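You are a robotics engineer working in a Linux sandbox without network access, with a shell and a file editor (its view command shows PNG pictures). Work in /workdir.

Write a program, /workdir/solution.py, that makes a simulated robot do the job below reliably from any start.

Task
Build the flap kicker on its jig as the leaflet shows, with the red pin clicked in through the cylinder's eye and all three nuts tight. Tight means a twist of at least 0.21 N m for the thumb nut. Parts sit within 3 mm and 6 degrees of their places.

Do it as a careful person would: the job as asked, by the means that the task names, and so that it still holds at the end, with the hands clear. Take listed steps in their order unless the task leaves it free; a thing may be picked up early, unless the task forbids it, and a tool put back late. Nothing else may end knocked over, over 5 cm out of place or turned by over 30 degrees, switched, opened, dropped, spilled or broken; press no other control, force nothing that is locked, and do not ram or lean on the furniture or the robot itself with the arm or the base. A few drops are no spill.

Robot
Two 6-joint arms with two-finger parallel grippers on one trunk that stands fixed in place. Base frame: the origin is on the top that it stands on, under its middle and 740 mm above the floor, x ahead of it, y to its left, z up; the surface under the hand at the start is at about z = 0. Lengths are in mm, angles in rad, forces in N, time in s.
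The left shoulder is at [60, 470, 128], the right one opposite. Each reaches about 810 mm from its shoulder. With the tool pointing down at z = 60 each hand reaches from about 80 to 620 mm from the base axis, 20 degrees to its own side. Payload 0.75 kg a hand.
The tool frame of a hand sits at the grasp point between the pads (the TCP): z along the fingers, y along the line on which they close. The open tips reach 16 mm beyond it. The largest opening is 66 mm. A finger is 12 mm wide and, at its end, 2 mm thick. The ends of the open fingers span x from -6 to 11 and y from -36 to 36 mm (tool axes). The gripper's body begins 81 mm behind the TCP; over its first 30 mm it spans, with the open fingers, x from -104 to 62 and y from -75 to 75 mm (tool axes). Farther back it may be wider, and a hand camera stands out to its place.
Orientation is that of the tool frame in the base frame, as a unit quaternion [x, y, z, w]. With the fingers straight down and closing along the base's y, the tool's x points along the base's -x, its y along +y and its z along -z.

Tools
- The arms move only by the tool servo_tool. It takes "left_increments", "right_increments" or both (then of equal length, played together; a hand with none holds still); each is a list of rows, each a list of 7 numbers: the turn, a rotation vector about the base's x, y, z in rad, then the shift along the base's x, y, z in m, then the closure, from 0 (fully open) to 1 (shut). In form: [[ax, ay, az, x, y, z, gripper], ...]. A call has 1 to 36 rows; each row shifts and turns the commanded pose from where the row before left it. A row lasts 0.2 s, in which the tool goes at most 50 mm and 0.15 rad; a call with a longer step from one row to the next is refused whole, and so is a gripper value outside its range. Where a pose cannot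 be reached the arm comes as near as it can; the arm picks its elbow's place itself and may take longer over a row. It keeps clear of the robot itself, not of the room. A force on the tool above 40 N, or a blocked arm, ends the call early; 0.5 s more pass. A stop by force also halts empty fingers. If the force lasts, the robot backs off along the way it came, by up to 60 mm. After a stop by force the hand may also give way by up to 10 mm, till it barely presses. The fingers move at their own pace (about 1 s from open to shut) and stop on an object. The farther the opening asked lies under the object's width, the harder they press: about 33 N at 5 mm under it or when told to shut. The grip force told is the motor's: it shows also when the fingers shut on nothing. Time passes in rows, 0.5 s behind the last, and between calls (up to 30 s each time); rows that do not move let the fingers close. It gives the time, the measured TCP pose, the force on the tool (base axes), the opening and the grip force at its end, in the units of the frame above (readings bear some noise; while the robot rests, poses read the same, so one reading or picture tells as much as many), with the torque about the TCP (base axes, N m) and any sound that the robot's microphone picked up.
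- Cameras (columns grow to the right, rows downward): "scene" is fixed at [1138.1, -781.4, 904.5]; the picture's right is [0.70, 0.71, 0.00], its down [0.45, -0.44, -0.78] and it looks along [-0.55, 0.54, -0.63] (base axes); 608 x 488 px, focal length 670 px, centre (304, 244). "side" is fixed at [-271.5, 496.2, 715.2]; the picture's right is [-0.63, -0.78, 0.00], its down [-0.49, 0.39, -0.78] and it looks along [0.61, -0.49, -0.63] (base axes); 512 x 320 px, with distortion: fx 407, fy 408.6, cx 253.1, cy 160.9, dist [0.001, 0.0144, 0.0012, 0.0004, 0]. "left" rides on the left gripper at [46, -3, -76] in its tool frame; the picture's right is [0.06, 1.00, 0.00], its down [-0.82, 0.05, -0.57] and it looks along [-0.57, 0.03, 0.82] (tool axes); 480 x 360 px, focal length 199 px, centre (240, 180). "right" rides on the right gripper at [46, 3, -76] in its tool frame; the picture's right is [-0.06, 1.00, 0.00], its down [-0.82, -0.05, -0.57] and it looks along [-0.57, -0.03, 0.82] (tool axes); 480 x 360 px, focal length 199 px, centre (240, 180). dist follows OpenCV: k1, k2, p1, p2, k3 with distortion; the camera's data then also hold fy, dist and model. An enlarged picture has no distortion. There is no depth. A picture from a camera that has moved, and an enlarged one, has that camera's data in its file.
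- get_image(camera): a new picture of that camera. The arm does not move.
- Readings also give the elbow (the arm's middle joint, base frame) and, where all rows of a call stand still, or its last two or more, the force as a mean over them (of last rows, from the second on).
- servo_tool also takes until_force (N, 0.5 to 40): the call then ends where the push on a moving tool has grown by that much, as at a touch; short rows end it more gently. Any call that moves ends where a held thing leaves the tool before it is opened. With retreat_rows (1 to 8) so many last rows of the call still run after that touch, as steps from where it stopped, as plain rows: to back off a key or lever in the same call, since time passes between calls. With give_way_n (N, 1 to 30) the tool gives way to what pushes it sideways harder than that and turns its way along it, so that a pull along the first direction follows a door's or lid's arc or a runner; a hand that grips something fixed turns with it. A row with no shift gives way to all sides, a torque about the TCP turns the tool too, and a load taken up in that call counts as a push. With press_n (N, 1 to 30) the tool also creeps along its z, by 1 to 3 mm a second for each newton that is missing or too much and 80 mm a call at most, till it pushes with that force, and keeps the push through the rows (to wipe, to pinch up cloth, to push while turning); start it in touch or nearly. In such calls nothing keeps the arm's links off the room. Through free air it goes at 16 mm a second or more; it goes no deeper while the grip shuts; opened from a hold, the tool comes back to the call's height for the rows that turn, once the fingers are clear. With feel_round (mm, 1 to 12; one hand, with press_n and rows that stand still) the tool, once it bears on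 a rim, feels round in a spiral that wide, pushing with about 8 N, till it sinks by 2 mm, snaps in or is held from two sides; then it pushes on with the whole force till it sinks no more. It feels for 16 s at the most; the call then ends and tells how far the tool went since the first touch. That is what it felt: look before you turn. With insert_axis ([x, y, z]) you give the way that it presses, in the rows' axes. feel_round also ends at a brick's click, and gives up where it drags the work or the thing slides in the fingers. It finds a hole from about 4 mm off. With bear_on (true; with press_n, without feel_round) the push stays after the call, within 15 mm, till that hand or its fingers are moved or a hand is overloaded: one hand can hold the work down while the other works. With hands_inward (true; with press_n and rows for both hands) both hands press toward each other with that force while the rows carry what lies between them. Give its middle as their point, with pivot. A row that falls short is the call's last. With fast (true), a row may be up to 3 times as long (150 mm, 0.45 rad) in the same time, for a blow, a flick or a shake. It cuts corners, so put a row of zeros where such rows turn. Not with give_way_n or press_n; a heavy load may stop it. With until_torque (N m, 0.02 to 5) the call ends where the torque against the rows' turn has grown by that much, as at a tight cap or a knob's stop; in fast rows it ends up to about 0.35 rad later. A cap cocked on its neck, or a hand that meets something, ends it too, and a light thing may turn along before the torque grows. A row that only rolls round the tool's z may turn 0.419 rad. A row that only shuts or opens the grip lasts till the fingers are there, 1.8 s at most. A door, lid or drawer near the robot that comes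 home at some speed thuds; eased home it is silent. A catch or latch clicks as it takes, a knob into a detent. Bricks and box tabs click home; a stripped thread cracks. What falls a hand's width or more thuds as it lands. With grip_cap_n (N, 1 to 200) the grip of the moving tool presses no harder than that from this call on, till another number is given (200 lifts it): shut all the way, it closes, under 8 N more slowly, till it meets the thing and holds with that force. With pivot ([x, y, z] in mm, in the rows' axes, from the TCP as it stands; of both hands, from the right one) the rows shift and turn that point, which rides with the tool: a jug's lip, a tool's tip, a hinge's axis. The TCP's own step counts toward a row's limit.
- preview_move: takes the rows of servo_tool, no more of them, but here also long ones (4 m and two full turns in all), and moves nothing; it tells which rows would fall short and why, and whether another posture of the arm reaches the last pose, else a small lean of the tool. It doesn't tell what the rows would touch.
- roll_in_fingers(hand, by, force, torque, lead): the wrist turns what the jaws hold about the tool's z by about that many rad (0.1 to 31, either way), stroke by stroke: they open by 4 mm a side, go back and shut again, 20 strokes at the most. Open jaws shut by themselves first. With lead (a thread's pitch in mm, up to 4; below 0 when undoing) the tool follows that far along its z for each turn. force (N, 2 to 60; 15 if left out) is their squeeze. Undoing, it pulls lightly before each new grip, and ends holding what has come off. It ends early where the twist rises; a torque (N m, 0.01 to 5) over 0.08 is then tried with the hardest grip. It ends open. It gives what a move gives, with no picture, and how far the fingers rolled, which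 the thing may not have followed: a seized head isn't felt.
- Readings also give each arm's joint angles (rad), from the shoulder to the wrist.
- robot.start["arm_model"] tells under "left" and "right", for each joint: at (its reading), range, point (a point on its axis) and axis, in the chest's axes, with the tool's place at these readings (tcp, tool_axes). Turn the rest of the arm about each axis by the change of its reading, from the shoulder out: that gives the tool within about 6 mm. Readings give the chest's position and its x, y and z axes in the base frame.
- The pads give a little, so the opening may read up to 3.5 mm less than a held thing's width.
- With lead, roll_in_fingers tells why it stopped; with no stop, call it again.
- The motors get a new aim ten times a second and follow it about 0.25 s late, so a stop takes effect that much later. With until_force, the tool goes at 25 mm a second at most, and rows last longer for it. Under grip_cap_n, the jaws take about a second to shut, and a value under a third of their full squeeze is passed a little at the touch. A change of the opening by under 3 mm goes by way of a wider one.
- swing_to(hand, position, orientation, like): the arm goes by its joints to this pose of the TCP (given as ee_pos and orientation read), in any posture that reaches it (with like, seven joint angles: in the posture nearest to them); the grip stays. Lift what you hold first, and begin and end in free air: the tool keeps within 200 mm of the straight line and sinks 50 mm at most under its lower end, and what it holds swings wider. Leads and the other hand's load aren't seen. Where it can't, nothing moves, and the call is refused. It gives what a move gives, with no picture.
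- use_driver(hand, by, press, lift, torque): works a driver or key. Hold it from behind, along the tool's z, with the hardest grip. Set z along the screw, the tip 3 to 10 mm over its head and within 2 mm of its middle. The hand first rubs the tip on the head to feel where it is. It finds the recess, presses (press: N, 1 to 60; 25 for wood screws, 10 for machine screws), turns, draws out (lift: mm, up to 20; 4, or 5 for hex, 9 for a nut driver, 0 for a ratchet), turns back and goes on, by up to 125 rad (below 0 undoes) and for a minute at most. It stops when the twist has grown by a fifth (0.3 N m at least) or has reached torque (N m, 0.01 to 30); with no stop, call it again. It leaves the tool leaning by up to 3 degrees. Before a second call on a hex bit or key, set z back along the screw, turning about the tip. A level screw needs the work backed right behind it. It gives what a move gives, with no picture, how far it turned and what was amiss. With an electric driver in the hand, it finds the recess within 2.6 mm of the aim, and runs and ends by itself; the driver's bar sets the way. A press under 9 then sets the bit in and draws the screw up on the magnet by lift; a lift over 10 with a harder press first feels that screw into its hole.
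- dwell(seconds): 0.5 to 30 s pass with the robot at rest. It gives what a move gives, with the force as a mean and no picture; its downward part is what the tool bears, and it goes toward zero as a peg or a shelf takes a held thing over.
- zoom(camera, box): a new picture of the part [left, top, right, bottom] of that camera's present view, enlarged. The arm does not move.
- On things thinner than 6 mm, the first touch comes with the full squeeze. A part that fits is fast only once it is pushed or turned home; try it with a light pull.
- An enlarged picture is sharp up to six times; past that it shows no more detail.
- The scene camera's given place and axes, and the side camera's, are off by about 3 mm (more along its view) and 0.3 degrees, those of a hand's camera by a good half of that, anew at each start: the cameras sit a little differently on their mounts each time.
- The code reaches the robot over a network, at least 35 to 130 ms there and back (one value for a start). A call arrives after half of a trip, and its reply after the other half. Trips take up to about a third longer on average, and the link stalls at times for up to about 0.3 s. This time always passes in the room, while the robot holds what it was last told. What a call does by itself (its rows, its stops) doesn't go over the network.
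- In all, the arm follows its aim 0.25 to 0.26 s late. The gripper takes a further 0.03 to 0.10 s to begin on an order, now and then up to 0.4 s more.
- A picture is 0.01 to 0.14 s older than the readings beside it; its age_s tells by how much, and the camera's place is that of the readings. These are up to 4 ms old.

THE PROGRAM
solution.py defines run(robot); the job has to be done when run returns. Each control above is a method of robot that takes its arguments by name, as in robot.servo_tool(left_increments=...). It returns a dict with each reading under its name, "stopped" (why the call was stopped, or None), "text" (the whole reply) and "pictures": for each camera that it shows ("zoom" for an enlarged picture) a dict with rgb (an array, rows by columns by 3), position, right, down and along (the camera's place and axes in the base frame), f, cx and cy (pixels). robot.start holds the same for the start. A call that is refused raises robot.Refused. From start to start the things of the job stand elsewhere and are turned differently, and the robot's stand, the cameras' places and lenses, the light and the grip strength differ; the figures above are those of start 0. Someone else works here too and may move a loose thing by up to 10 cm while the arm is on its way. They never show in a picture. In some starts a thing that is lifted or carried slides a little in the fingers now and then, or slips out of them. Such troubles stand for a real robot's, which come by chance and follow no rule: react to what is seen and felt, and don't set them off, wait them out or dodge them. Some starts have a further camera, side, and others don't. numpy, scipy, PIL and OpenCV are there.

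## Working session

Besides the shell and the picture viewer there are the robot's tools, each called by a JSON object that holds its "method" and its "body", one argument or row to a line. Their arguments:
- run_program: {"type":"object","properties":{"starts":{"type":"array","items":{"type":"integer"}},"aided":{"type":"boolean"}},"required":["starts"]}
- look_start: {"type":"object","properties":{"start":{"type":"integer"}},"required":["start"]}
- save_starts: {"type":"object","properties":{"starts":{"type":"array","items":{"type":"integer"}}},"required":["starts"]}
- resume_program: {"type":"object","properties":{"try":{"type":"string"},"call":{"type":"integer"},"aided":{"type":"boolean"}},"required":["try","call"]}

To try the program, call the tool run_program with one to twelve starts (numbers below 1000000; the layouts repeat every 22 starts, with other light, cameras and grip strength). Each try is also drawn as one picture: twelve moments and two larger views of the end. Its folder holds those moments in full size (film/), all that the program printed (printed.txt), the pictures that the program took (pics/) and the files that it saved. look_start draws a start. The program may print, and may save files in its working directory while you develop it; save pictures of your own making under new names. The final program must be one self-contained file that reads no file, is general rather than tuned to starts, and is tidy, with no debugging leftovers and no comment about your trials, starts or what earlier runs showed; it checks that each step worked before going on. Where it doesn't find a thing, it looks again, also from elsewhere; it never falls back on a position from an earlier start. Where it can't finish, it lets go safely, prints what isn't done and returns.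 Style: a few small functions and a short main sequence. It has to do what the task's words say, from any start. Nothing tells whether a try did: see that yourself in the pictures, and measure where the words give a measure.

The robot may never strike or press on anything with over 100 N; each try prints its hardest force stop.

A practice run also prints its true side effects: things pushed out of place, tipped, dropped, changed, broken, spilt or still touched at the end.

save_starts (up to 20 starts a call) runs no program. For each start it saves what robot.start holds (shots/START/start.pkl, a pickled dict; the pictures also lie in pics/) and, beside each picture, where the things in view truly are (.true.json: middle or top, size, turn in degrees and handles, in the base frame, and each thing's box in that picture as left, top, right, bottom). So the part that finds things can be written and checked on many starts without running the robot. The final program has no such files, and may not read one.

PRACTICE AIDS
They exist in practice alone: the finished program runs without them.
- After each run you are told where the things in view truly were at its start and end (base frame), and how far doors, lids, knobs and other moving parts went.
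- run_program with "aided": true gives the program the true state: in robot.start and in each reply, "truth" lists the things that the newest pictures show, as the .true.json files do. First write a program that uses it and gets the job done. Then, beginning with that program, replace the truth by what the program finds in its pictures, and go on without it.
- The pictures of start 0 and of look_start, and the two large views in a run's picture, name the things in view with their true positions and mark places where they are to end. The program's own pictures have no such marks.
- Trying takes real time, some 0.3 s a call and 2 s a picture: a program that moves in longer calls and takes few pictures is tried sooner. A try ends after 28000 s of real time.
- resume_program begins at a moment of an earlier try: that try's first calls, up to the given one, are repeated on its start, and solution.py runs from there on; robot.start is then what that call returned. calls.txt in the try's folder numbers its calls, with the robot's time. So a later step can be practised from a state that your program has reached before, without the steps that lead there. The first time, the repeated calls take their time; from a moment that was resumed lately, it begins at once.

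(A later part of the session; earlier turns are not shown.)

{"method": "run_program", "body": {
  "starts": [97,98,99,100,101,102,103,104,105,107,109,110]
}}

```text
start 97: the program ran to its end; ended at 960 s after 612 calls; force stops 0; side effects: none; picture: runs/046_start97/film.png
truly, at the start (base frame, mm): spacer sleeve middle [502.0, -48.0, 13.0], turned -97.0 degrees; spacer sleeve middle [206.0, -203.0, 13.0], turned 16.0 degrees; pivot bush middle [135.0, -92.0, 20.0], turned -148.0 degrees; flap finger middle [467.0, -156.0, 13.0], turned 9.0 degrees; nose roller middle [127.0, -297.0, 12.0], turned 70.0 degrees; air cylinder middle [285.0, -334.0, 18.0], turned -4.0 degrees; cheek plate middle [364.0, 189.0, 22.0], turned 5.0 degrees; lock pin middle [458.0, 364.0, 7.0], turned 96.0 degrees; thumb nut middle [379.0, 375.0, 9.0], turned -26.0 degrees; thumb nut middle [324.0, 359.0, 9.0], turned -62.0 degrees; thumb nut middle [71.0, 205.0, 9.0], turned -51.0 degrees; plywood rest middle [363.0, 192.0, 9.0], turned -85.0 degrees; pin block middle [250.0, 335.0, 17.0], turned -90.0 degrees; leaflet middle [668.0, -73.0, 133.0], turned -87.0 degrees
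truly, at the end (base frame, mm): spacer sleeve middle [287.0, 27.0, 43.0], turned -64.0 degrees; spacer sleeve middle [265.0, -78.0, 43.0], turned 77.0 degrees; pivot bush middle [307.0, 72.0, 43.0], turned -45.0 degrees; flap finger middle [255.0, -135.0, 43.0], turned -71.0 degrees; nose roller middle [301.0, -176.0, 42.0], turned 41.0 degrees; air cylinder middle [337.0, -56.0, 47.0], turned -28.0 degrees; cheek plate middle [282.0, -50.0, 60.0], turned -90.0 degrees; lock pin middle [268.0, -20.0, 49.0], turned -38.0 degrees; thumb nut middle [265.0, -78.0, 72.0], turned -139.0 degrees; thumb nut middle [300.0, -176.0, 72.0], turned 52.0 degrees; thumb nut middle [287.0, 26.0, 72.0], turned -43.0 degrees; pin block middle [250.0, 335.0, 17.0], turned -90.0 degrees; plywood rest middle [363.0, 192.0, 9.0], turned -85.0 degrees
the bush slipped out; looking again
the bush is not where it was; looking again
The flap kicker is built.

start 98: the program ran to its end; ended at 911 s after 556 calls; force stops 0; side effects: none; picture: runs/046_start98/film.png
truly, at the start (base frame, mm): spacer sleeve middle [101.0, 18.0, 13.0], turned 41.0 degrees; spacer sleeve middle [237.0, -212.0, 13.0], turned -172.0 degrees; pivot bush middle [483.0, -205.0, 20.0], turned 100.0 degrees; flap finger middle [165.0, -197.0, 13.0], turned -33.0 degrees; nose roller middle [452.0, -32.0, 12.0], turned 146.0 degrees; air cylinder middle [377.0, -328.0, 18.0], turned 95.0 degrees; cheek plate middle [234.0, 269.0, 22.0], turned 3.0 degrees; lock pin middle [359.0, 510.0, 7.0], turned 166.0 degrees; thumb nut middle [184.0, 42.0, 9.0], turned 93.0 degrees; thumb nut middle [523.0, 10.0, 9.0], turned 145.0 degrees; thumb nut middle [512.0, 125.0, 9.0], turned 5.0 degrees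; plywood rest middle [234.0, 272.0, 9.0], turned -87.0 degrees; pin block middle [250.0, 435.0, 17.0], turned -90.0 degrees; leaflet middle [671.0, 77.0, 133.0], turned -89.0 degrees
truly, at the end (base frame, mm): spacer sleeve middle [287.0, 126.0, 43.0], turned -22.0 degrees; spacer sleeve middle [265.0, 22.0, 43.0], turned -96.0 degrees; pivot bush middle [308.0, 172.0, 43.0], turned 96.0 degrees; flap finger middle [256.0, -35.0, 43.0], turned -70.0 degrees; nose roller middle [301.0, -75.0, 42.0], turned -154.0 degrees; air cylinder middle [337.0, 44.0, 47.0], turned -28.0 degrees; cheek plate middle [283.0, 50.0, 60.0], turned -90.0 degrees; lock pin middle [268.0, 80.0, 49.0], turned 66.0 degrees; thumb nut middle [265.0, 22.0, 72.0], turned 3.0 degrees; thumb nut middle [287.0, 126.0, 72.0], turned 107.0 degrees; thumb nut middle [300.0, -76.0, 72.0], turned -58.0 degrees; pin block middle [250.0, 435.0, 17.0], turned -90.0 degrees; plywood rest middle [234.0, 272.0, 9.0], turned -87.0 degrees
The flap kicker is built.

start 99: the program ran to its end; ended at 928 s after 575 calls; force stops 0; side effects: none; picture: runs/046_start99/film.png
truly, at the start (base frame, mm): spacer sleeve middle [323.0, -182.0, 13.0], turned -21.0 degrees; spacer sleeve middle [301.0, -238.0, 13.0], turned -108.0 degrees; pivot bush middle [374.0, -283.0, 20.0], turned 17.0 degrees; flap finger middle [456.0, -15.0, 13.0], turned 3.0 degrees; nose roller middle [127.0, -118.0, 12.0], turned 6.0 degrees; air cylinder middle [190.0, -87.0, 18.0], turned 96.0 degrees; cheek plate middle [335.0, 312.0, 22.0], turned 0.0 degrees; lock pin middle [87.0, 199.0, 7.0], turned -2.0 degrees; thumb nut middle [214.0, 87.0, 9.0], turned 140.0 degrees; thumb nut middle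 [429.0, 410.0, 9.0], turned -66.0 degrees; thumb nut middle [487.0, 172.0, 9.0], turned -19.0 degrees; plywood rest middle [335.0, 315.0, 9.0], turned -90.0 degrees; leaflet middle [652.0, 72.0, 133.0], turned -90.0 degrees; pin block middle [250.0, 435.0, 17.0], turned -90.0 degrees
truly, at the end (base frame, mm): spacer sleeve middle [287.0, 126.0, 43.0], turned -35.0 degrees; spacer sleeve middle [265.0, 22.0, 43.0], turned -77.0 degrees; pivot bush middle [308.0, 173.0, 43.0], turned -30.0 degrees; flap finger middle [256.0, -35.0, 43.0], turned -71.0 degrees; nose roller middle [301.0, -75.0, 42.0], turned 33.0 degrees; air cylinder middle [337.0, 44.0, 47.0], turned -28.0 degrees; cheek plate middle [282.0, 50.0, 60.0], turned -90.0 degrees; lock pin middle [268.0, 80.0, 49.0], turned 131.0 degrees; thumb nut middle [265.0, 22.0, 72.0], turned 166.0 degrees; thumb nut middle [287.0, 126.0, 72.0], turned 148.0 degrees; thumb nut middle [300.0, -76.0, 72.0], turned -112.0 degrees; pin block middle [250.0, 435.0, 17.0], turned -90.0 degrees; plywood rest middle [335.0, 315.0, 9.0], turned -90.0 degrees
the pin slipped out; looking again
The flap kicker is built.

start 100: the program ran to its end; ended at 948 s after 579 calls; force stops 0; side effects: none; picture: runs/046_start100/film.png
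truly, at the start (base frame, mm): spacer sleeve middle [458.0, -175.0, 13.0], turned -137.0 degrees; spacer sleeve middle [153.0, -80.0, 13.0], turned 159.0 degrees; pivot bush middle [392.0, -171.0, 20.0], turned -69.0 degrees; flap finger middle [475.0, 117.0, 13.0], turned -171.0 degrees; nose roller middle [344.0, -401.0, 12.0], turned 15.0 degrees; air cylinder middle [402.0, -329.0, 18.0], turned 4.0 degrees; cheek plate middle [272.0, 305.0, 22.0], turned 13.0 degrees; lock pin middle [150.0, 151.0, 7.0], turned -18.0 degrees; thumb nut middle [271.0, 507.0, 9.0], turned -12.0 degrees; thumb nut middle [410.0, 538.0, 9.0], turned 40.0 degrees; thumb nut middle [485.0, 403.0, 9.0], turned 105.0 degrees; plywood rest middle [271.0, 308.0, 9.0], turned -77.0 degrees; pin block middle [250.0, 435.0, 17.0], turned -90.0 degrees; leaflet middle [662.0, 161.0, 133.0], turned -96.0 degrees
truly, at the end (base frame, mm): spacer sleeve middle [265.0, 22.0, 43.0], turned -109.0 degrees; spacer sleeve middle [287.0, 126.0, 43.0], turned -168.0 degrees; pivot bush middle [307.0, 172.0, 43.0], turned 22.0 degrees; flap finger middle [256.0, -36.0, 43.0], turned -70.0 degrees; nose roller middle [301.0, -76.0, 42.0], turned 96.0 degrees; air cylinder middle [337.0, 44.0, 47.0], turned -28.0 degrees; cheek plate middle [282.0, 50.0, 60.0], turned -90.0 degrees; lock pin middle [268.0, 80.0, 49.0], turned 135.0 degrees; thumb nut middle [265.0, 22.0, 72.0], turned -22.0 degrees; thumb nut middle [287.0, 126.0, 72.0], turned -77.0 degrees; thumb nut middle [300.0, -76.0, 72.0], turned 26.0 degrees; pin block middle [250.0, 435.0, 17.0], turned -90.0 degrees; plywood rest middle [271.0, 308.0, 9.0], turned -77.0 degrees
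the nut slipped out; looking again
The flap kicker is built.

start 101: the program ran to its end; ended at 905 s after 555 calls; force stops 0; side effects: none; picture: runs/046_start101/film.png
truly, at the start (base frame, mm): spacer sleeve middle [304.0, -267.0, 13.0], turned -173.0 degrees; spacer sleeve middle [355.0, -234.0, 13.0], turned -3.0 degrees; pivot bush middle [165.0, -274.0, 20.0], turned 88.0 degrees; flap finger middle [480.0, -30.0, 13.0], turned 61.0 degrees; nose roller middle [92.0, -84.0, 12.0], turned -130.0 degrees; air cylinder middle [468.0, -195.0, 18.0], turned 106.0 degrees; cheek plate middle [283.0, 205.0, 22.0], turned -5.0 degrees; lock pin middle [197.0, 83.0, 7.0], turned -17.0 degrees; thumb nut middle [621.0, 219.0, 9.0], turned 10.0 degrees; thumb nut middle [457.0, 329.0, 9.0], turned -152.0 degrees; thumb nut middle [463.0, 55.0, 9.0], turned 81.0 degrees; plywood rest middle [283.0, 208.0, 9.0], turned -95.0 degrees; pin block middle [250.0, 335.0, 17.0], turned -90.0 degrees; leaflet middle [649.0, -81.0, 133.0], turned -93.0 degrees
truly, at the end (base frame, mm): spacer sleeve middle [265.0, -78.0, 43.0], turned 169.0 degrees; spacer sleeve middle [287.0, 26.0, 43.0], turned -34.0 degrees; pivot bush middle [308.0, 72.0, 43.0], turned 74.0 degrees; flap finger middle [255.0, -135.0, 43.0], turned -70.0 degrees; nose roller middle [301.0, -176.0, 42.0], turned -70.0 degrees; air cylinder middle [337.0, -57.0, 47.0], turned -28.0 degrees; cheek plate middle [282.0, -50.0, 60.0], turned -90.0 degrees; lock pin middle [268.0, -20.0, 49.0], turned 68.0 degrees; thumb nut middle [300.0, -176.0, 72.0], turned 12.0 degrees; thumb nut middle [265.0, -78.0, 72.0], turned 139.0 degrees; thumb nut middle [287.0, 26.0, 72.0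], turned 11.0 degrees; pin block middle [250.0, 335.0, 17.0], turned -90.0 degrees; plywood rest middle [283.0, 208.0, 9.0], turned -95.0 degrees
The flap kicker is built.

start 102: the program ran to its end; ended at 1010 s after 606 calls; force stops 0; side effects: none; picture: runs/046_start102/film.png
truly, at the start (base frame, mm): spacer sleeve middle [115.0, -248.0, 13.0], turned 157.0 degrees; spacer sleeve middle [416.0, -367.0, 13.0], turned -174.0 degrees; pivot bush middle [490.0, -356.0, 20.0], turned 87.0 degrees; flap finger middle [473.0, -15.0, 13.0], turned 6.0 degrees; nose roller middle [50.0, -119.0, 12.0], turned -133.0 degrees; air cylinder middle [247.0, -467.0, 18.0], turned -107.0 degrees; cheek plate middle [352.0, 189.0, 22.0], turned 1.0 degrees; lock pin middle [159.0, 314.0, 7.0], turned -79.0 degrees; thumb nut middle [383.0, 315.0, 9.0], turned -30.0 degrees; thumb nut middle [104.0, 213.0, 9.0], turned 13.0 degrees; thumb nut middle [368.0, 366.0, 9.0], turned -87.0 degrees; plywood rest middle [352.0, 192.0, 9.0], turned -89.0 degrees; pin block middle [250.0, 335.0, 17.0], turned -90.0 degrees; leaflet middle [637.0, 65.0, 133.0], turned -88.0 degrees
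truly, at the end (base frame, mm): spacer sleeve middle [266.0, -78.0, 43.0], turned -120.0 degrees; spacer sleeve middle [288.0, 27.0, 43.0], turned -127.0 degrees; pivot bush middle [308.0, 72.0, 43.0], turned 133.0 degrees; flap finger middle [256.0, -136.0, 43.0], turned -70.0 degrees; nose roller middle [301.0, -176.0, 42.0], turned -147.0 degrees; air cylinder middle [337.0, -57.0, 47.0], turned -28.0 degrees; cheek plate middle [282.0, -50.0, 60.0], turned -90.0 degrees; lock pin middle [268.0, -20.0, 49.0], turned 133.0 degrees; thumb nut middle [265.0, -78.0, 72.0], turned -118.0 degrees; thumb nut middle [300.0, -176.0, 72.0], turned 43.0 degrees; thumb nut middle [287.0, 26.0, 72.0], turned -114.0 degrees; pin block middle [250.0, 335.0, 17.0], turned -90.0 degrees; plywood rest middle [352.0, 192.0, 9.0], turned -89.0 degrees
the sleeve is not where it was; looking again
The flap kicker is built.

start 103: the program ran to its end; ended at 898 s after 555 calls; force stops 0; side effects: none; picture: runs/046_start103/film.png
truly, at the start (base frame, mm): spacer sleeve middle [207.0, -160.0, 13.0], turned -170.0 degrees; spacer sleeve middle [190.0, -394.0, 13.0], turned 78.0 degrees; pivot bush middle [260.0, -335.0, 20.0], turned -110.0 degrees; flap finger middle [470.0, -346.0, 13.0], turned 64.0 degrees; nose roller middle [75.0, -212.0, 12.0], turned -101.0 degrees; air cylinder middle [385.0, -397.0, 18.0], turned -97.0 degrees; cheek plate middle [395.0, 191.0, 22.0], turned 2.0 degrees; lock pin middle [80.0, 142.0, 7.0], turned -101.0 degrees; thumb nut middle [351.0, 328.0, 9.0], turned 34.0 degrees; thumb nut middle [479.0, 72.0, 9.0], turned -163.0 degrees; thumb nut middle [121.0, 32.0, 9.0], turned -79.0 degrees; plywood rest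 middle [395.0, 194.0, 9.0], turned -88.0 degrees; pin block middle [250.0, 335.0, 17.0], turned -90.0 degrees; leaflet middle [671.0, -38.0, 133.0], turned -88.0 degrees
truly, at the end (base frame, mm): spacer sleeve middle [288.0, 26.0, 43.0], turned -95.0 degrees; spacer sleeve middle [266.0, -78.0, 43.0], turned 107.0 degrees; pivot bush middle [308.0, 72.0, 43.0], turned -96.0 degrees; flap finger middle [256.0, -135.0, 43.0], turned -70.0 degrees; nose roller middle [301.0, -176.0, 42.0], turned -130.0 degrees; air cylinder middle [337.0, -56.0, 47.0], turned -28.0 degrees; cheek plate middle [282.0, -50.0, 60.0], turned -90.0 degrees; lock pin middle [268.0, -20.0, 49.0], turned 36.0 degrees; thumb nut middle [300.0, -176.0, 72.0], turned 123.0 degrees; thumb nut middle [287.0, 26.0, 72.0], turned 116.0 degrees; thumb nut middle [265.0, -78.0, 72.0], turned -109.0 degrees; pin block middle [250.0, 335.0, 17.0], turned -90.0 degrees; plywood rest middle [395.0, 194.0, 9.0], turned -88.0 degrees
The flap kicker is built.

start 104: the program ran to its end; ended at 961 s after 587 calls; force stops 0; side effects: none; picture: runs/046_start104/film.png
truly, at the start (base frame, mm): spacer sleeve middle [302.0, -287.0, 13.0], turned 12.0 degrees; spacer sleeve middle [141.0, -116.0, 13.0], turned 109.0 degrees; pivot bush middle [314.0, -402.0, 20.0], turned -72.0 degrees; flap finger middle [429.0, -157.0, 13.0], turned -123.0 degrees; nose roller middle [251.0, -438.0, 12.0], turned -4.0 degrees; air cylinder middle [434.0, -304.0, 18.0], turned -121.0 degrees; cheek plate middle [298.0, 130.0, 22.0], turned -10.0 degrees; lock pin middle [364.0, 260.0, 7.0], turned -162.0 degrees; thumb nut middle [194.0, 359.0, 9.0], turned 43.0 degrees; thumb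 nut middle [469.0, 297.0, 9.0], turned 142.0 degrees; thumb nut middle [128.0, 251.0, 9.0], turned 142.0 degrees; plywood rest middle [299.0, 133.0, 9.0], turned -100.0 degrees; leaflet middle [623.0, -46.0, 133.0], turned -87.0 degrees; pin block middle [200.0, 285.0, 17.0], turned -90.0 degrees
truly, at the end (base frame, mm): spacer sleeve middle [215.0, -128.0, 43.0], turned -17.0 degrees; spacer sleeve middle [238.0, -24.0, 43.0], turned 153.0 degrees; pivot bush middle [257.0, 22.0, 43.0], turned -14.0 degrees; flap finger middle [206.0, -185.0, 43.0], turned -70.0 degrees; nose roller middle [250.0, -225.0, 42.0], turned 40.0 degrees; air cylinder middle [287.0, -106.0, 47.0], turned -28.0 degrees; cheek plate middle [232.0, -100.0, 60.0], turned -90.0 degrees; lock pin middle [218.0, -70.0, 49.0], turned 39.0 degrees; thumb nut middle [237.0, -24.0, 72.0], turned -3.0 degrees; thumb nut middle [215.0, -128.0, 72.0], turned 58.0 degrees; thumb nut middle [250.0, -226.0, 72.0], turned -140.0 degrees; pin block middle [200.0, 285.0, 17.0], turned -90.0 degrees; plywood rest middle [299.0, 133.0, 9.0], turned -100.0 degrees
The flap kicker is built.

start 105: the program ran to its end; ended at 1013 s after 618 calls; force stops 0; side effects: none; picture: runs/046_start105/film.png
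truly, at the start (base frame, mm): spacer sleeve middle [210.0, -31.0, 13.0], turned -18.0 degrees; spacer sleeve middle [251.0, -465.0, 13.0], turned 90.0 degrees; pivot bush middle [306.0, -364.0, 20.0], turned 149.0 degrees; flap finger middle [162.0, -252.0, 13.0], turned 4.0 degrees; nose roller middle [530.0, -266.0, 12.0], turned 147.0 degrees; air cylinder middle [436.0, -377.0, 18.0], turned -156.0 degrees; cheek plate middle [341.0, 186.0, 22.0], turned 3.0 degrees; lock pin middle [330.0, 317.0, 7.0], turned 177.0 degrees; thumb nut middle [597.0, 198.0, 9.0], turned 21.0 degrees; thumb nut middle [139.0, 25.0, 9.0], turned -64.0 degrees; thumb nut middle [510.0, 319.0, 9.0], turned 13.0 degrees; plywood rest middle [341.0, 189.0, 9.0], turned -87.0 degrees; pin block middle [250.0, 335.0, 17.0], turned -90.0 degrees; leaflet middle [687.0, -62.0, 133.0], turned -90.0 degrees
truly, at the end (base frame, mm): spacer sleeve middle [288.0, 26.0, 43.0], turned 42.0 degrees; spacer sleeve middle [265.0, -78.0, 43.0], turned 171.0 degrees; pivot bush middle [308.0, 72.0, 43.0], turned -166.0 degrees; flap finger middle [256.0, -135.0, 43.0], turned -70.0 degrees; nose roller middle [301.0, -176.0, 42.0], turned -170.0 degrees; air cylinder middle [336.0, -57.0, 47.0], turned -28.0 degrees; cheek plate middle [282.0, -50.0, 60.0], turned -90.0 degrees; lock pin middle [268.0, -20.0, 49.0], turned 54.0 degrees; thumb nut middle [265.0, -78.0, 72.0], turned -15.0 degrees; thumb nut middle [287.0, 26.0, 72.0], turned -104.0 degrees; thumb nut middle [300.0, -176.0, 72.0], turned 33.0 degrees; pin block middle [250.0, 335.0, 17.0], turned -90.0 degrees; plywood rest middle [340.0, 189.0, 9.0], turned -87.0 degrees
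the roller is not where it was; looking again
the right arm was stopped: stopped in row 9 (right hand): the held thing left the tool; the commanded pose is now the measured one; looking again
The flap kicker is built.

start 107: the program ran to its end; ended at 923 s after 563 calls; force stops 0; side effects: none; picture: runs/046_start107/film.png
truly, at the start (base frame, mm): spacer sleeve middle [451.0, -295.0, 13.0], turned 115.0 degrees; spacer sleeve middle [262.0, -328.0, 13.0], turned -12.0 degrees; pivot bush middle [358.0, -187.0, 20.0], turned 73.0 degrees; flap finger middle [456.0, -118.0, 13.0], turned 0.0 degrees; nose roller middle [493.0, -223.0, 12.0], turned -97.0 degrees; air cylinder middle [210.0, -269.0, 18.0], turned 88.0 degrees; cheek plate middle [308.0, 332.0, 22.0], turned -1.0 degrees; lock pin middle [126.0, 102.0, 7.0], turned 138.0 degrees; thumb nut middle [83.0, 182.0, 9.0], turned 100.0 degrees; thumb nut middle [480.0, 58.0, 9.0], turned -52.0 degrees; thumb nut middle [428.0, 236.0, 9.0], turned -22.0 degrees; plywood rest middle [308.0, 335.0, 9.0], turned -91.0 degrees; pin block middle [250.0, 435.0, 17.0], turned -90.0 degrees; leaflet middle [656.0, 15.0, 133.0], turned -88.0 degrees
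truly, at the end (base frame, mm): spacer sleeve middle [265.0, 23.0, 43.0], turned 159.0 degrees; spacer sleeve middle [288.0, 126.0, 43.0], turned -174.0 degrees; pivot bush middle [308.0, 172.0, 43.0], turned 72.0 degrees; flap finger middle [256.0, -35.0, 43.0], turned -71.0 degrees; nose roller middle [300.0, -76.0, 42.0], turned -97.0 degrees; air cylinder middle [336.0, 43.0, 47.0], turned -28.0 degrees; cheek plate middle [282.0, 50.0, 60.0], turned -90.0 degrees; lock pin middle [268.0, 80.0, 49.0], turned 107.0 degrees; thumb nut middle [265.0, 22.0, 72.0], turned 92.0 degrees; thumb nut middle [287.0, 126.0, 72.0], turned -99.0 degrees; thumb nut middle [300.0, -76.0, 72.0], turned -3.0 degrees; pin block middle [250.0, 435.0, 17.0], turned -90.0 degrees; plywood rest middle [307.0, 335.0, 9.0], turned -91.0 degrees
the bush is not where it was; looking again
The flap kicker is built.

start 109: the program ran to its end; ended at 938 s after 570 calls; force stops 0; side effects: none; picture: runs/046_start109/film.png
truly, at the start (base frame, mm): spacer sleeve middle [118.0, -109.0, 13.0], turned 73.0 degrees; spacer sleeve middle [259.0, -453.0, 13.0], turned 65.0 degrees; pivot bush middle [331.0, -353.0, 20.0], turned -12.0 degrees; flap finger middle [535.0, -409.0, 13.0], turned -13.0 degrees; nose roller middle [370.0, -505.0, 12.0], turned -94.0 degrees; air cylinder middle [452.0, -113.0, 18.0], turned -93.0 degrees; cheek plate middle [327.0, 190.0, 22.0], turned 2.0 degrees; lock pin middle [113.0, 74.0, 7.0], turned 108.0 degrees; thumb nut middle [462.0, 91.0, 9.0], turned 14.0 degrees; thumb nut middle [53.0, 322.0, 9.0], turned 92.0 degrees; thumb nut middle [335.0, 319.0, 9.0], turned -165.0 degrees; plywood rest middle [326.0,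 193.0, 9.0], turned -88.0 degrees; pin block middle [250.0, 335.0, 17.0], turned -90.0 degrees; leaflet middle [666.0, -13.0, 133.0], turned -93.0 degrees
truly, at the end (base frame, mm): spacer sleeve middle [288.0, 26.0, 43.0], turned 59.0 degrees; spacer sleeve middle [265.0, -78.0, 43.0], turned 127.0 degrees; pivot bush middle [308.0, 72.0, 43.0], turned 32.0 degrees; flap finger middle [256.0, -135.0, 43.0], turned -70.0 degrees; nose roller middle [300.0, -176.0, 42.0], turned -33.0 degrees; air cylinder middle [336.0, -56.0, 47.0], turned -28.0 degrees; cheek plate middle [283.0, -50.0, 60.0], turned -90.0 degrees; lock pin middle [268.0, -20.0, 49.0], turned -54.0 degrees; thumb nut middle [287.0, 26.0, 72.0], turned -73.0 degrees; thumb nut middle [300.0, -176.0, 72.0], turned -78.0 degrees; thumb nut middle [265.0, -78.0, 72.0], turned 103.0 degrees; pin block middle [250.0, 335.0, 17.0], turned -90.0 degrees; plywood rest middle [326.0, 193.0, 9.0], turned -88.0 degrees
The flap kicker is built.

start 110: the program ran to its end; ended at 894 s after 548 calls; force stops 0; side effects: none; picture: runs/046_start110/film.png
truly, at the start (base frame, mm): spacer sleeve middle [448.0, -145.0, 13.0], turned 173.0 degrees; spacer sleeve middle [135.0, -118.0, 13.0], turned -51.0 degrees; pivot bush middle [495.0, -140.0, 20.0], turned 172.0 degrees; flap finger middle [128.0, -6.0, 13.0], turned -96.0 degrees; nose roller middle [146.0, -204.0, 12.0], turned 41.0 degrees; air cylinder middle [514.0, -401.0, 18.0], turned 169.0 degrees; cheek plate middle [291.0, 195.0, 22.0], turned 4.0 degrees; lock pin middle [502.0, 240.0, 7.0], turned -80.0 degrees; thumb nut middle [511.0, 24.0, 9.0], turned 174.0 degrees; thumb nut middle [398.0, 325.0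, 9.0], turned -69.0 degrees; thumb nut middle [315.0, 300.0, 9.0], turned -60.0 degrees; plywood rest middle [290.0, 198.0, 9.0], turned -86.0 degrees; pin block middle [250.0, 335.0, 17.0], turned -90.0 degrees; leaflet middle [681.0, -7.0, 133.0], turned -89.0 degrees
truly, at the end (base frame, mm): spacer sleeve middle [265.0, -78.0, 43.0], turned -124.0 degrees; spacer sleeve middle [288.0, 26.0, 43.0], turned -67.0 degrees; pivot bush middle [307.0, 72.0, 43.0], turned -142.0 degrees; flap finger middle [256.0, -136.0, 43.0], turned -71.0 degrees; nose roller middle [301.0, -176.0, 42.0], turned 11.0 degrees; air cylinder middle [337.0, -57.0, 47.0], turned -28.0 degrees; cheek plate middle [282.0, -50.0, 60.0], turned -90.0 degrees; lock pin middle [268.0, -20.0, 49.0], turned 113.0 degrees; thumb nut middle [287.0, 26.0, 72.0], turned 78.0 degrees; thumb nut middle [265.0, -78.0, 72.0], turned -172.0 degrees; thumb nut middle [300.0, -176.0, 72.0], turned -46.0 degrees; pin block middle [250.0, 335.0, 17.0], turned -90.0 degrees; plywood rest middle [290.0, 198.0, 9.0], turned -86.0 degrees
The flap kicker is built.
```

```bash
cd /workdir; cmp solution.py dev/v046.py && echo "solution = v046"; cmp solution.py runs/046_start110/solution.py && echo "same as run"; ls runs/046_start97 runs/046_start97/film; cat dev/tight.py; echo ----; cat dev/tight2.py; echo ----; head -5 runs/046_start97/calls.txt | cut -c1-300; grep -c . runs/046_start97/calls.txt; cat runs/046_start105/printed.txt
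```

```text
solution = v046
same as run
runs/046_start97:
calls.txt
film
film.png
pics
printed.txt
solution.py

runs/046_start97/film:
00_0s.png
01_41s.png
02_74s.png
03_134s.png
04_173s.png
05_244s.png
06_304s.png
07_422s.png
08_520s.png
09_716s.png
10_837s.png
11_960s.png
import sys; sys.path.insert(0,'/workdir/dev')
from spy import *
def run(robot):
    robot=install(robot)
    bench=restore(robot,'/workdir/runs/RUN/ck10.pkl')
    try:
        do_step(bench,bench.parts[10])
        def yaws(arm,part):
            tr=robot.get_image(camera=arm.name)['truth']; base=bench.arms[0].base
            return [{k:v for k,v in t.items() if k not in('box','name','size')} for t in tr if t['name']=='thumb nut' and norm(carry(base,np.array(t['centre'],float))[:2]-part.home[:2,3])<15]
        for part in bench.parts[8:]:
            arm,tool=come_over(bench,part,part.home@shift(z=4),40,(0,))
            print('before',yaws(arm,part))
            arm.approach(above(tool,22,9,0))
            for sign in (1,-1):
                start=np.clip(-arm.side*arm.q[5],-2,0.5); s=''
                arm.grip(40); twist(arm,start-0.3*sign); twist(arm,start); free=arm.reply[arm.name+'_ft_torque'][2]
                grip_nut(arm,tool,start); q0=arm.q[5]
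                for a in np.arange(0.015,0.5,0.015 if sign>0 else 0.03):
                    twist(arm,start+sign*a); r=arm.reply[arm.name+'_ft_torque'][2]; s+=f'{abs(arm.q[5]-q0)/DEGREE:.1f}:{r:.2f} '
                    if sign>0 and r>0.21+abs(free)+0.02: break
                arm.grip(45); print(arm.name,'free',free,'dir',sign,s); print('  after',yaws(arm,part))
            release(arm)
    except Exception: print(traceback.format_exc()[-700:])
    finish()
----
import sys; sys.path.insert(0,'/workdir/dev')
from spy import *
def run(robot):
    robot=install(robot)
    bench=restore(robot,'/workdir/runs/RUN/ck10.pkl')
    try:
        do_step(bench,bench.parts[10])
        def yaw(arm,part):
            tr=robot.get_image(camera=arm.name)['truth']; base=bench.arms[0].base
            return [t['yaw'] for t in tr if t['name']=='thumb nut' and norm(carry(base,np.array(t['centre'],float))[:2]-part.home[:2,3])<15]
        for part in bench.parts[8:]:
            arm,tool=come_over(bench,part,part.home@shift(z=4),40,(0,))
            print('as left',yaw(arm,part),arm.name)
            arm.approach(above(tool,22,9,0))
            start=np.clip(-arm.side*arm.q[5],-1.5,0.5)
            grip_nut(arm,tool,start); print('grip',arm.reply[arm.name+'_grasp_force']); twist(arm,start-1.1); print('undone',yaw(arm,part))
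            for T in (0.03,0.06,0.1,0.14,0.18,0.21,0.24,0.27,0.3,0.35):
                grip_nut(arm,tool,start); q0=arm.q[5]
                aims=np.tile(arm.aim,(36,1)); aims[:,5]-=arm.side*0.02*np.arange(1,37); why='none'
                try: arm.send(aims,until_torque=T)
                except Trouble as e: why='stop' if 'torque' in str(e) or 'twist' in str(e) else str(e)
                print(' T',T,why,f'roll {abs(arm.q[5]-q0)/DEGREE:.0f} read',arm.reply[arm.name+'_ft_torque'][2],'yaw',yaw(arm,part))
                if T==0.21 and part is bench.parts[8]: print(arm.reply['stopped'])
                if why!='none':
                    arm.grip(40); arm.reset(arm.q)
            release(arm)
    except Exception: print(traceback.format_exc()[-700:])
    finish()
----
1 0.8 s swing_to
2 1.5 s swing_to
3 4.3 s servo_tool
4 5.0 s swing_to
5 7.5 s servo_tool
612
the roller is not where it was; looking again
the right arm was stopped: stopped in row 9 (right hand): the held thing left the tool; the commanded pose is now the measured one; looking again
The flap kicker is built.
```

View /workdir/runs/046_start105/film.png

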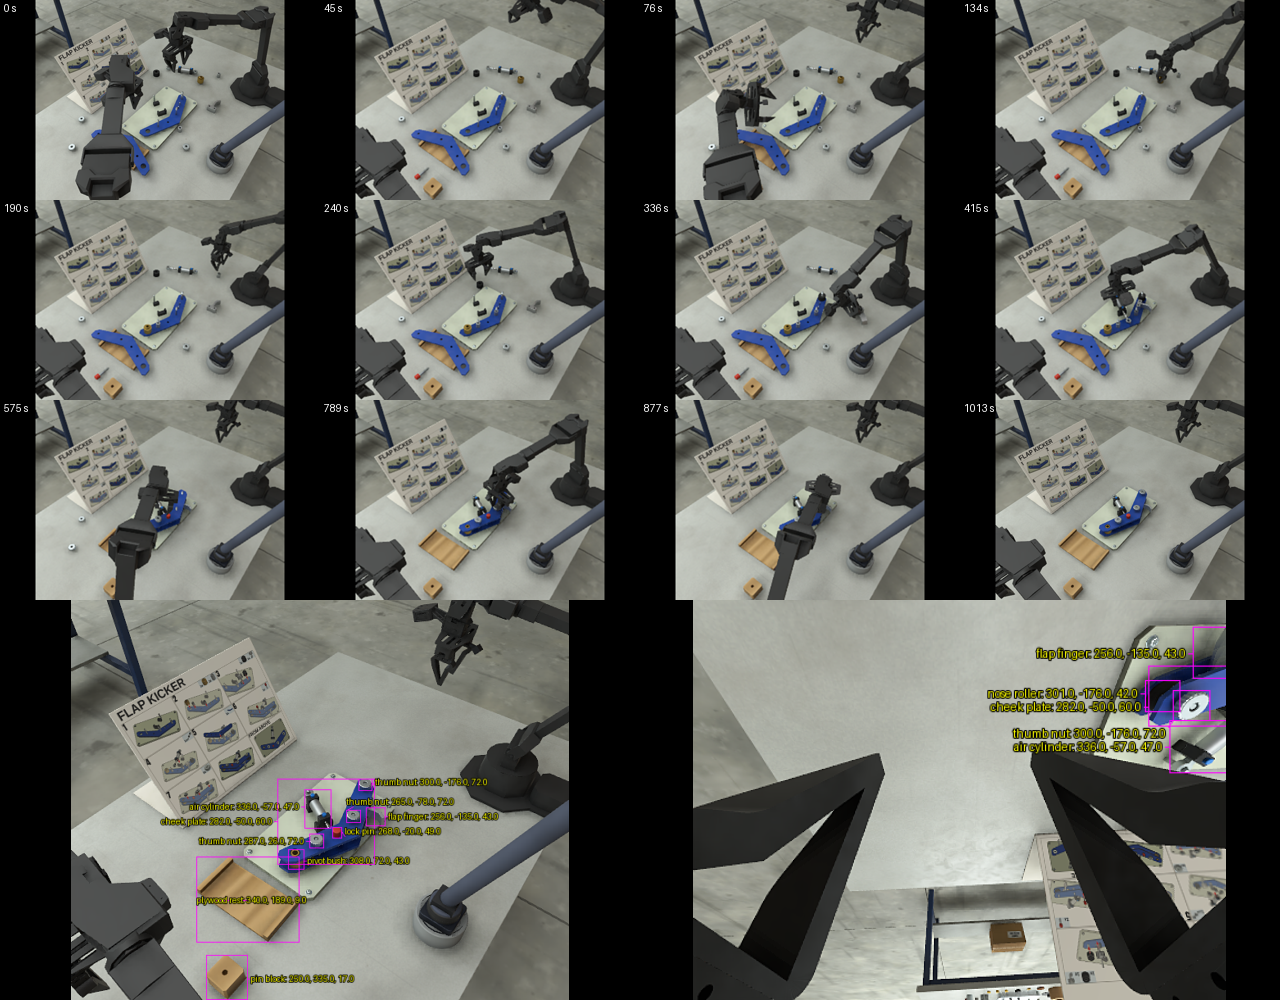

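```bash
cd /workdir; python3 - <<'EOF'
import glob,cv2,numpy as np
ims=[]
for s in [97,98,99,100,101,102,103,104,105,107,109,110]:
    f=sorted(glob.glob(f'runs/046_start{s}/film/*.png'))[-1]; im=cv2.resize(cv2.imread(f),(480,384),interpolation=cv2.INTER_AREA)
    cv2.putText(im,str(s),(6,24),0,0.8,(0,255,255),2); ims.append(im)
cv2.imwrite('/tmp/ends046.png',np.vstack([np.hstack(ims[i:i+4]) for i in (0,4,8)]))
EOF
for s in 97 98 99 100 101 102 103 104 105 107 109 110; do echo "$s: $(tr '\n' '|' < runs/046_start$s/printed.txt | cut -c1-200)"; done; awk 'length>120' solution.py | wc -l; grep -n -i "start [0-9]\|run [0-9]\|trial\|debug\|todo" solution.py; cat src/65_parts.py | sed -n 60,122p
```

```text
97: the bush slipped out; looking again|the bush is not where it was; looking again|The flap kicker is built.|
98: The flap kicker is built.|
99: the pin slipped out; looking again|The flap kicker is built.|
100: the nut slipped out; looking again|The flap kicker is built.|
101: The flap kicker is built.|
102: the sleeve is not where it was; looking again|The flap kicker is built.|
103: The flap kicker is built.|
104: The flap kicker is built.|
105: the roller is not where it was; looking again|the right arm was stopped: stopped in row 9 (right hand): the held thing left the tool; the commanded pose is now the measured one; looking again|The flap
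107: the bush is not where it was; looking again|The flap kicker is built.|
109: The flap kicker is built.|
110: The flap kicker is built.|
0
        return norm(carry(a @ self.symmetries, points) - carry(b, points), axis=-1).max(1).min()

    def yaws(self, rest):
        """The turns, in degrees, that can be told apart in this rest."""
        return [0] if self.lathed and abs(rest[Z, Z]) > 0.9 else range(0, 360, int(np.clip(320 / self.radius, 2, 12)))


def turned_over(axis, height):
    return shift(z=height) @ turn(axis, np.pi)


UPRIGHT, LYING, LEANING, UPSIDE_DOWN = (0, 0, -1), (1, 0, 0), (0.66, 0, -0.75), (0, 0, 1)
PLATE = Kind("top plate", plate_shape(), (1.0, 0.7), plate_grips(), [UPRIGHT])
CYLINDER = Kind("cylinder", cylinder_shape(), (0.85, 0.5),
                grips_on((96, 0, 14), 26, (0, 180), (-70, -15, -8, 0, 8, 15, 70)),
                [UPRIGHT, (0, 1, 0), (0, -1, 0)], [(0, 0.5, -0.87), (0, -0.5, -0.87)], turned_over(X, 28))
BUSH = Kind("bush", bush_shape(), (0.95, 0.65), round_grips(34, 22, 40),
            [UPRIGHT, LYING, LEANING], twin=turned_over(X, 40), lathed=True, flips=True)
FINGER = Kind("flap finger", finger_shape(), (1.0, 0.65),
              grips_on((0, -24, 13), 7.7, (90, 270)) + grips_on((0, 0, 15), 43.4, (90, 270), cost=1)
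              + grips_on((14.5, 0, 15), 17.5, (0, 180), cost=2) + grips_on((-14.5, 0, 15), 17.5, (0, 180), cost=2),
              [UPRIGHT, (0, 1, 0), (0.9, -0.43, 0), (-1, -0.04, 0), UPSIDE_DOWN], twin=turned_over(Y, 25))
PIN = Kind("pin", pin_shape(), (0.75, 0.55), grips_on((0, 0, 10), 18) + grips_on((0, 0, -20), 8, cost=12),
           [(1, 0, -0.13)], lathed=True)
ROLLER = Kind("roller", tube_shape(18, 6.5, 25, "dark"), (1.0, 0.55), round_grips(36, 13, 25),
              [UPRIGHT, LYING], twin=turned_over(X, 25), lathed=True, flips=True)
NUT = Kind("nut", nut_shape(), (1.0, 0.55), round_grips(29.4, 10.5, 17),
           [UPRIGHT, LYING, UPSIDE_DOWN, LEANING], twin=turned_over(X, 17), lathed=True)
SLEEVE = Kind("sleeve", tube_shape(9.5, 4.5, 26, "grey"), (0.97, 0.55), round_grips(19, 14, 26),
              [UPRIGHT, LYING], twin=turned_over(X, 26), lathed=True, flips=True)
FINGER_PLACE = (DOWELS[0] + DOWELS[1]) / 2 @ turn(Z, np.arctan2(*(DOWELS[1] - DOWELS[0])[[Y, X], 3]))


class Part:
    """One part and where it is.

    It first touches at entry above its goal, slides down to its goal, and is fastened from there down to its home.
    Within leeway of its goal it is so well guided that it may be let go.
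    """

    def __init__(self, kind, place, height, entry, travel=0, leeway=3):
        self.kind, self.entry, self.travel, self.leeway = kind, entry, travel, leeway
        self.home, self.goal = place @ shift(z=height), place @ shift(z=height + travel)
        self.pose, self.fitted, self.fastened = None, False, not travel
        self.last_seen, self.false_leads, self.tries, self.vain_searches = None, [], 0, 0

    @property
    def done(self):
        return self.fitted and self.fastened


def leaflet_steps():
    """The parts in the leaflet's order."""
    return [Part(BUSH, BIG_HOLE, 23, 7),
            *(Part(SLEEVE, stud, LOWER_TOP, STUD_TOP - LOWER_TOP) for stud in STUDS[:2]),
            Part(ROLLER, STUDS[2], LOWER_TOP, STUD_TOP - LOWER_TOP),
            Part(FINGER, FINGER_PLACE, LOWER_TOP, 15.7),
            Part(CYLINDER, RAM_AXIS, 29, 15),
            Part(PLATE, shift(), UPPER_TOP - 8, STUD_TOP - UPPER_TOP + 8, leeway=8),
            Part(PIN, PIN_HOLE, UPPER_TOP, 26, travel=20, leeway=6),
            *(Part(NUT, stud, UPPER_TOP, 7.7, travel=7.5) for stud in STUDS)]
```

View /tmp/ends046.png

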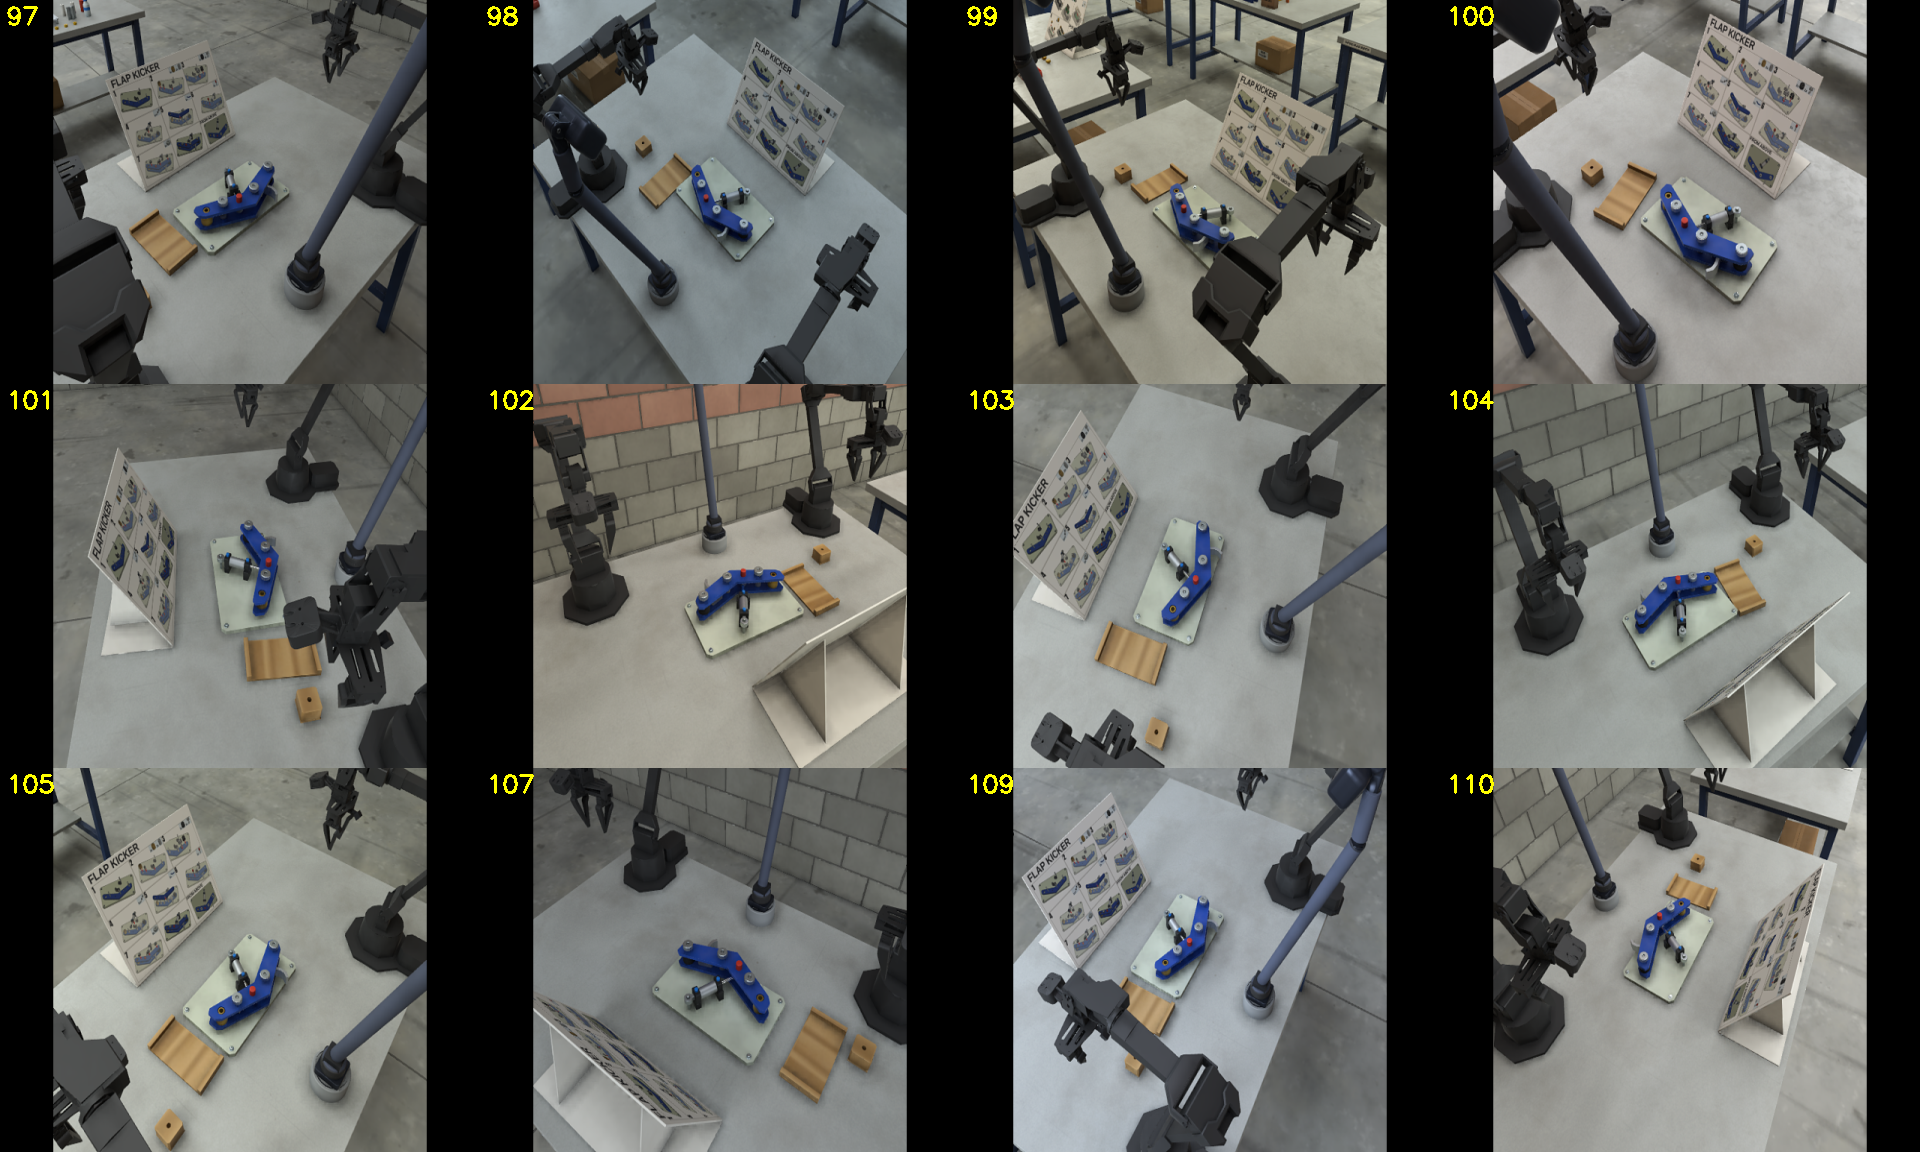

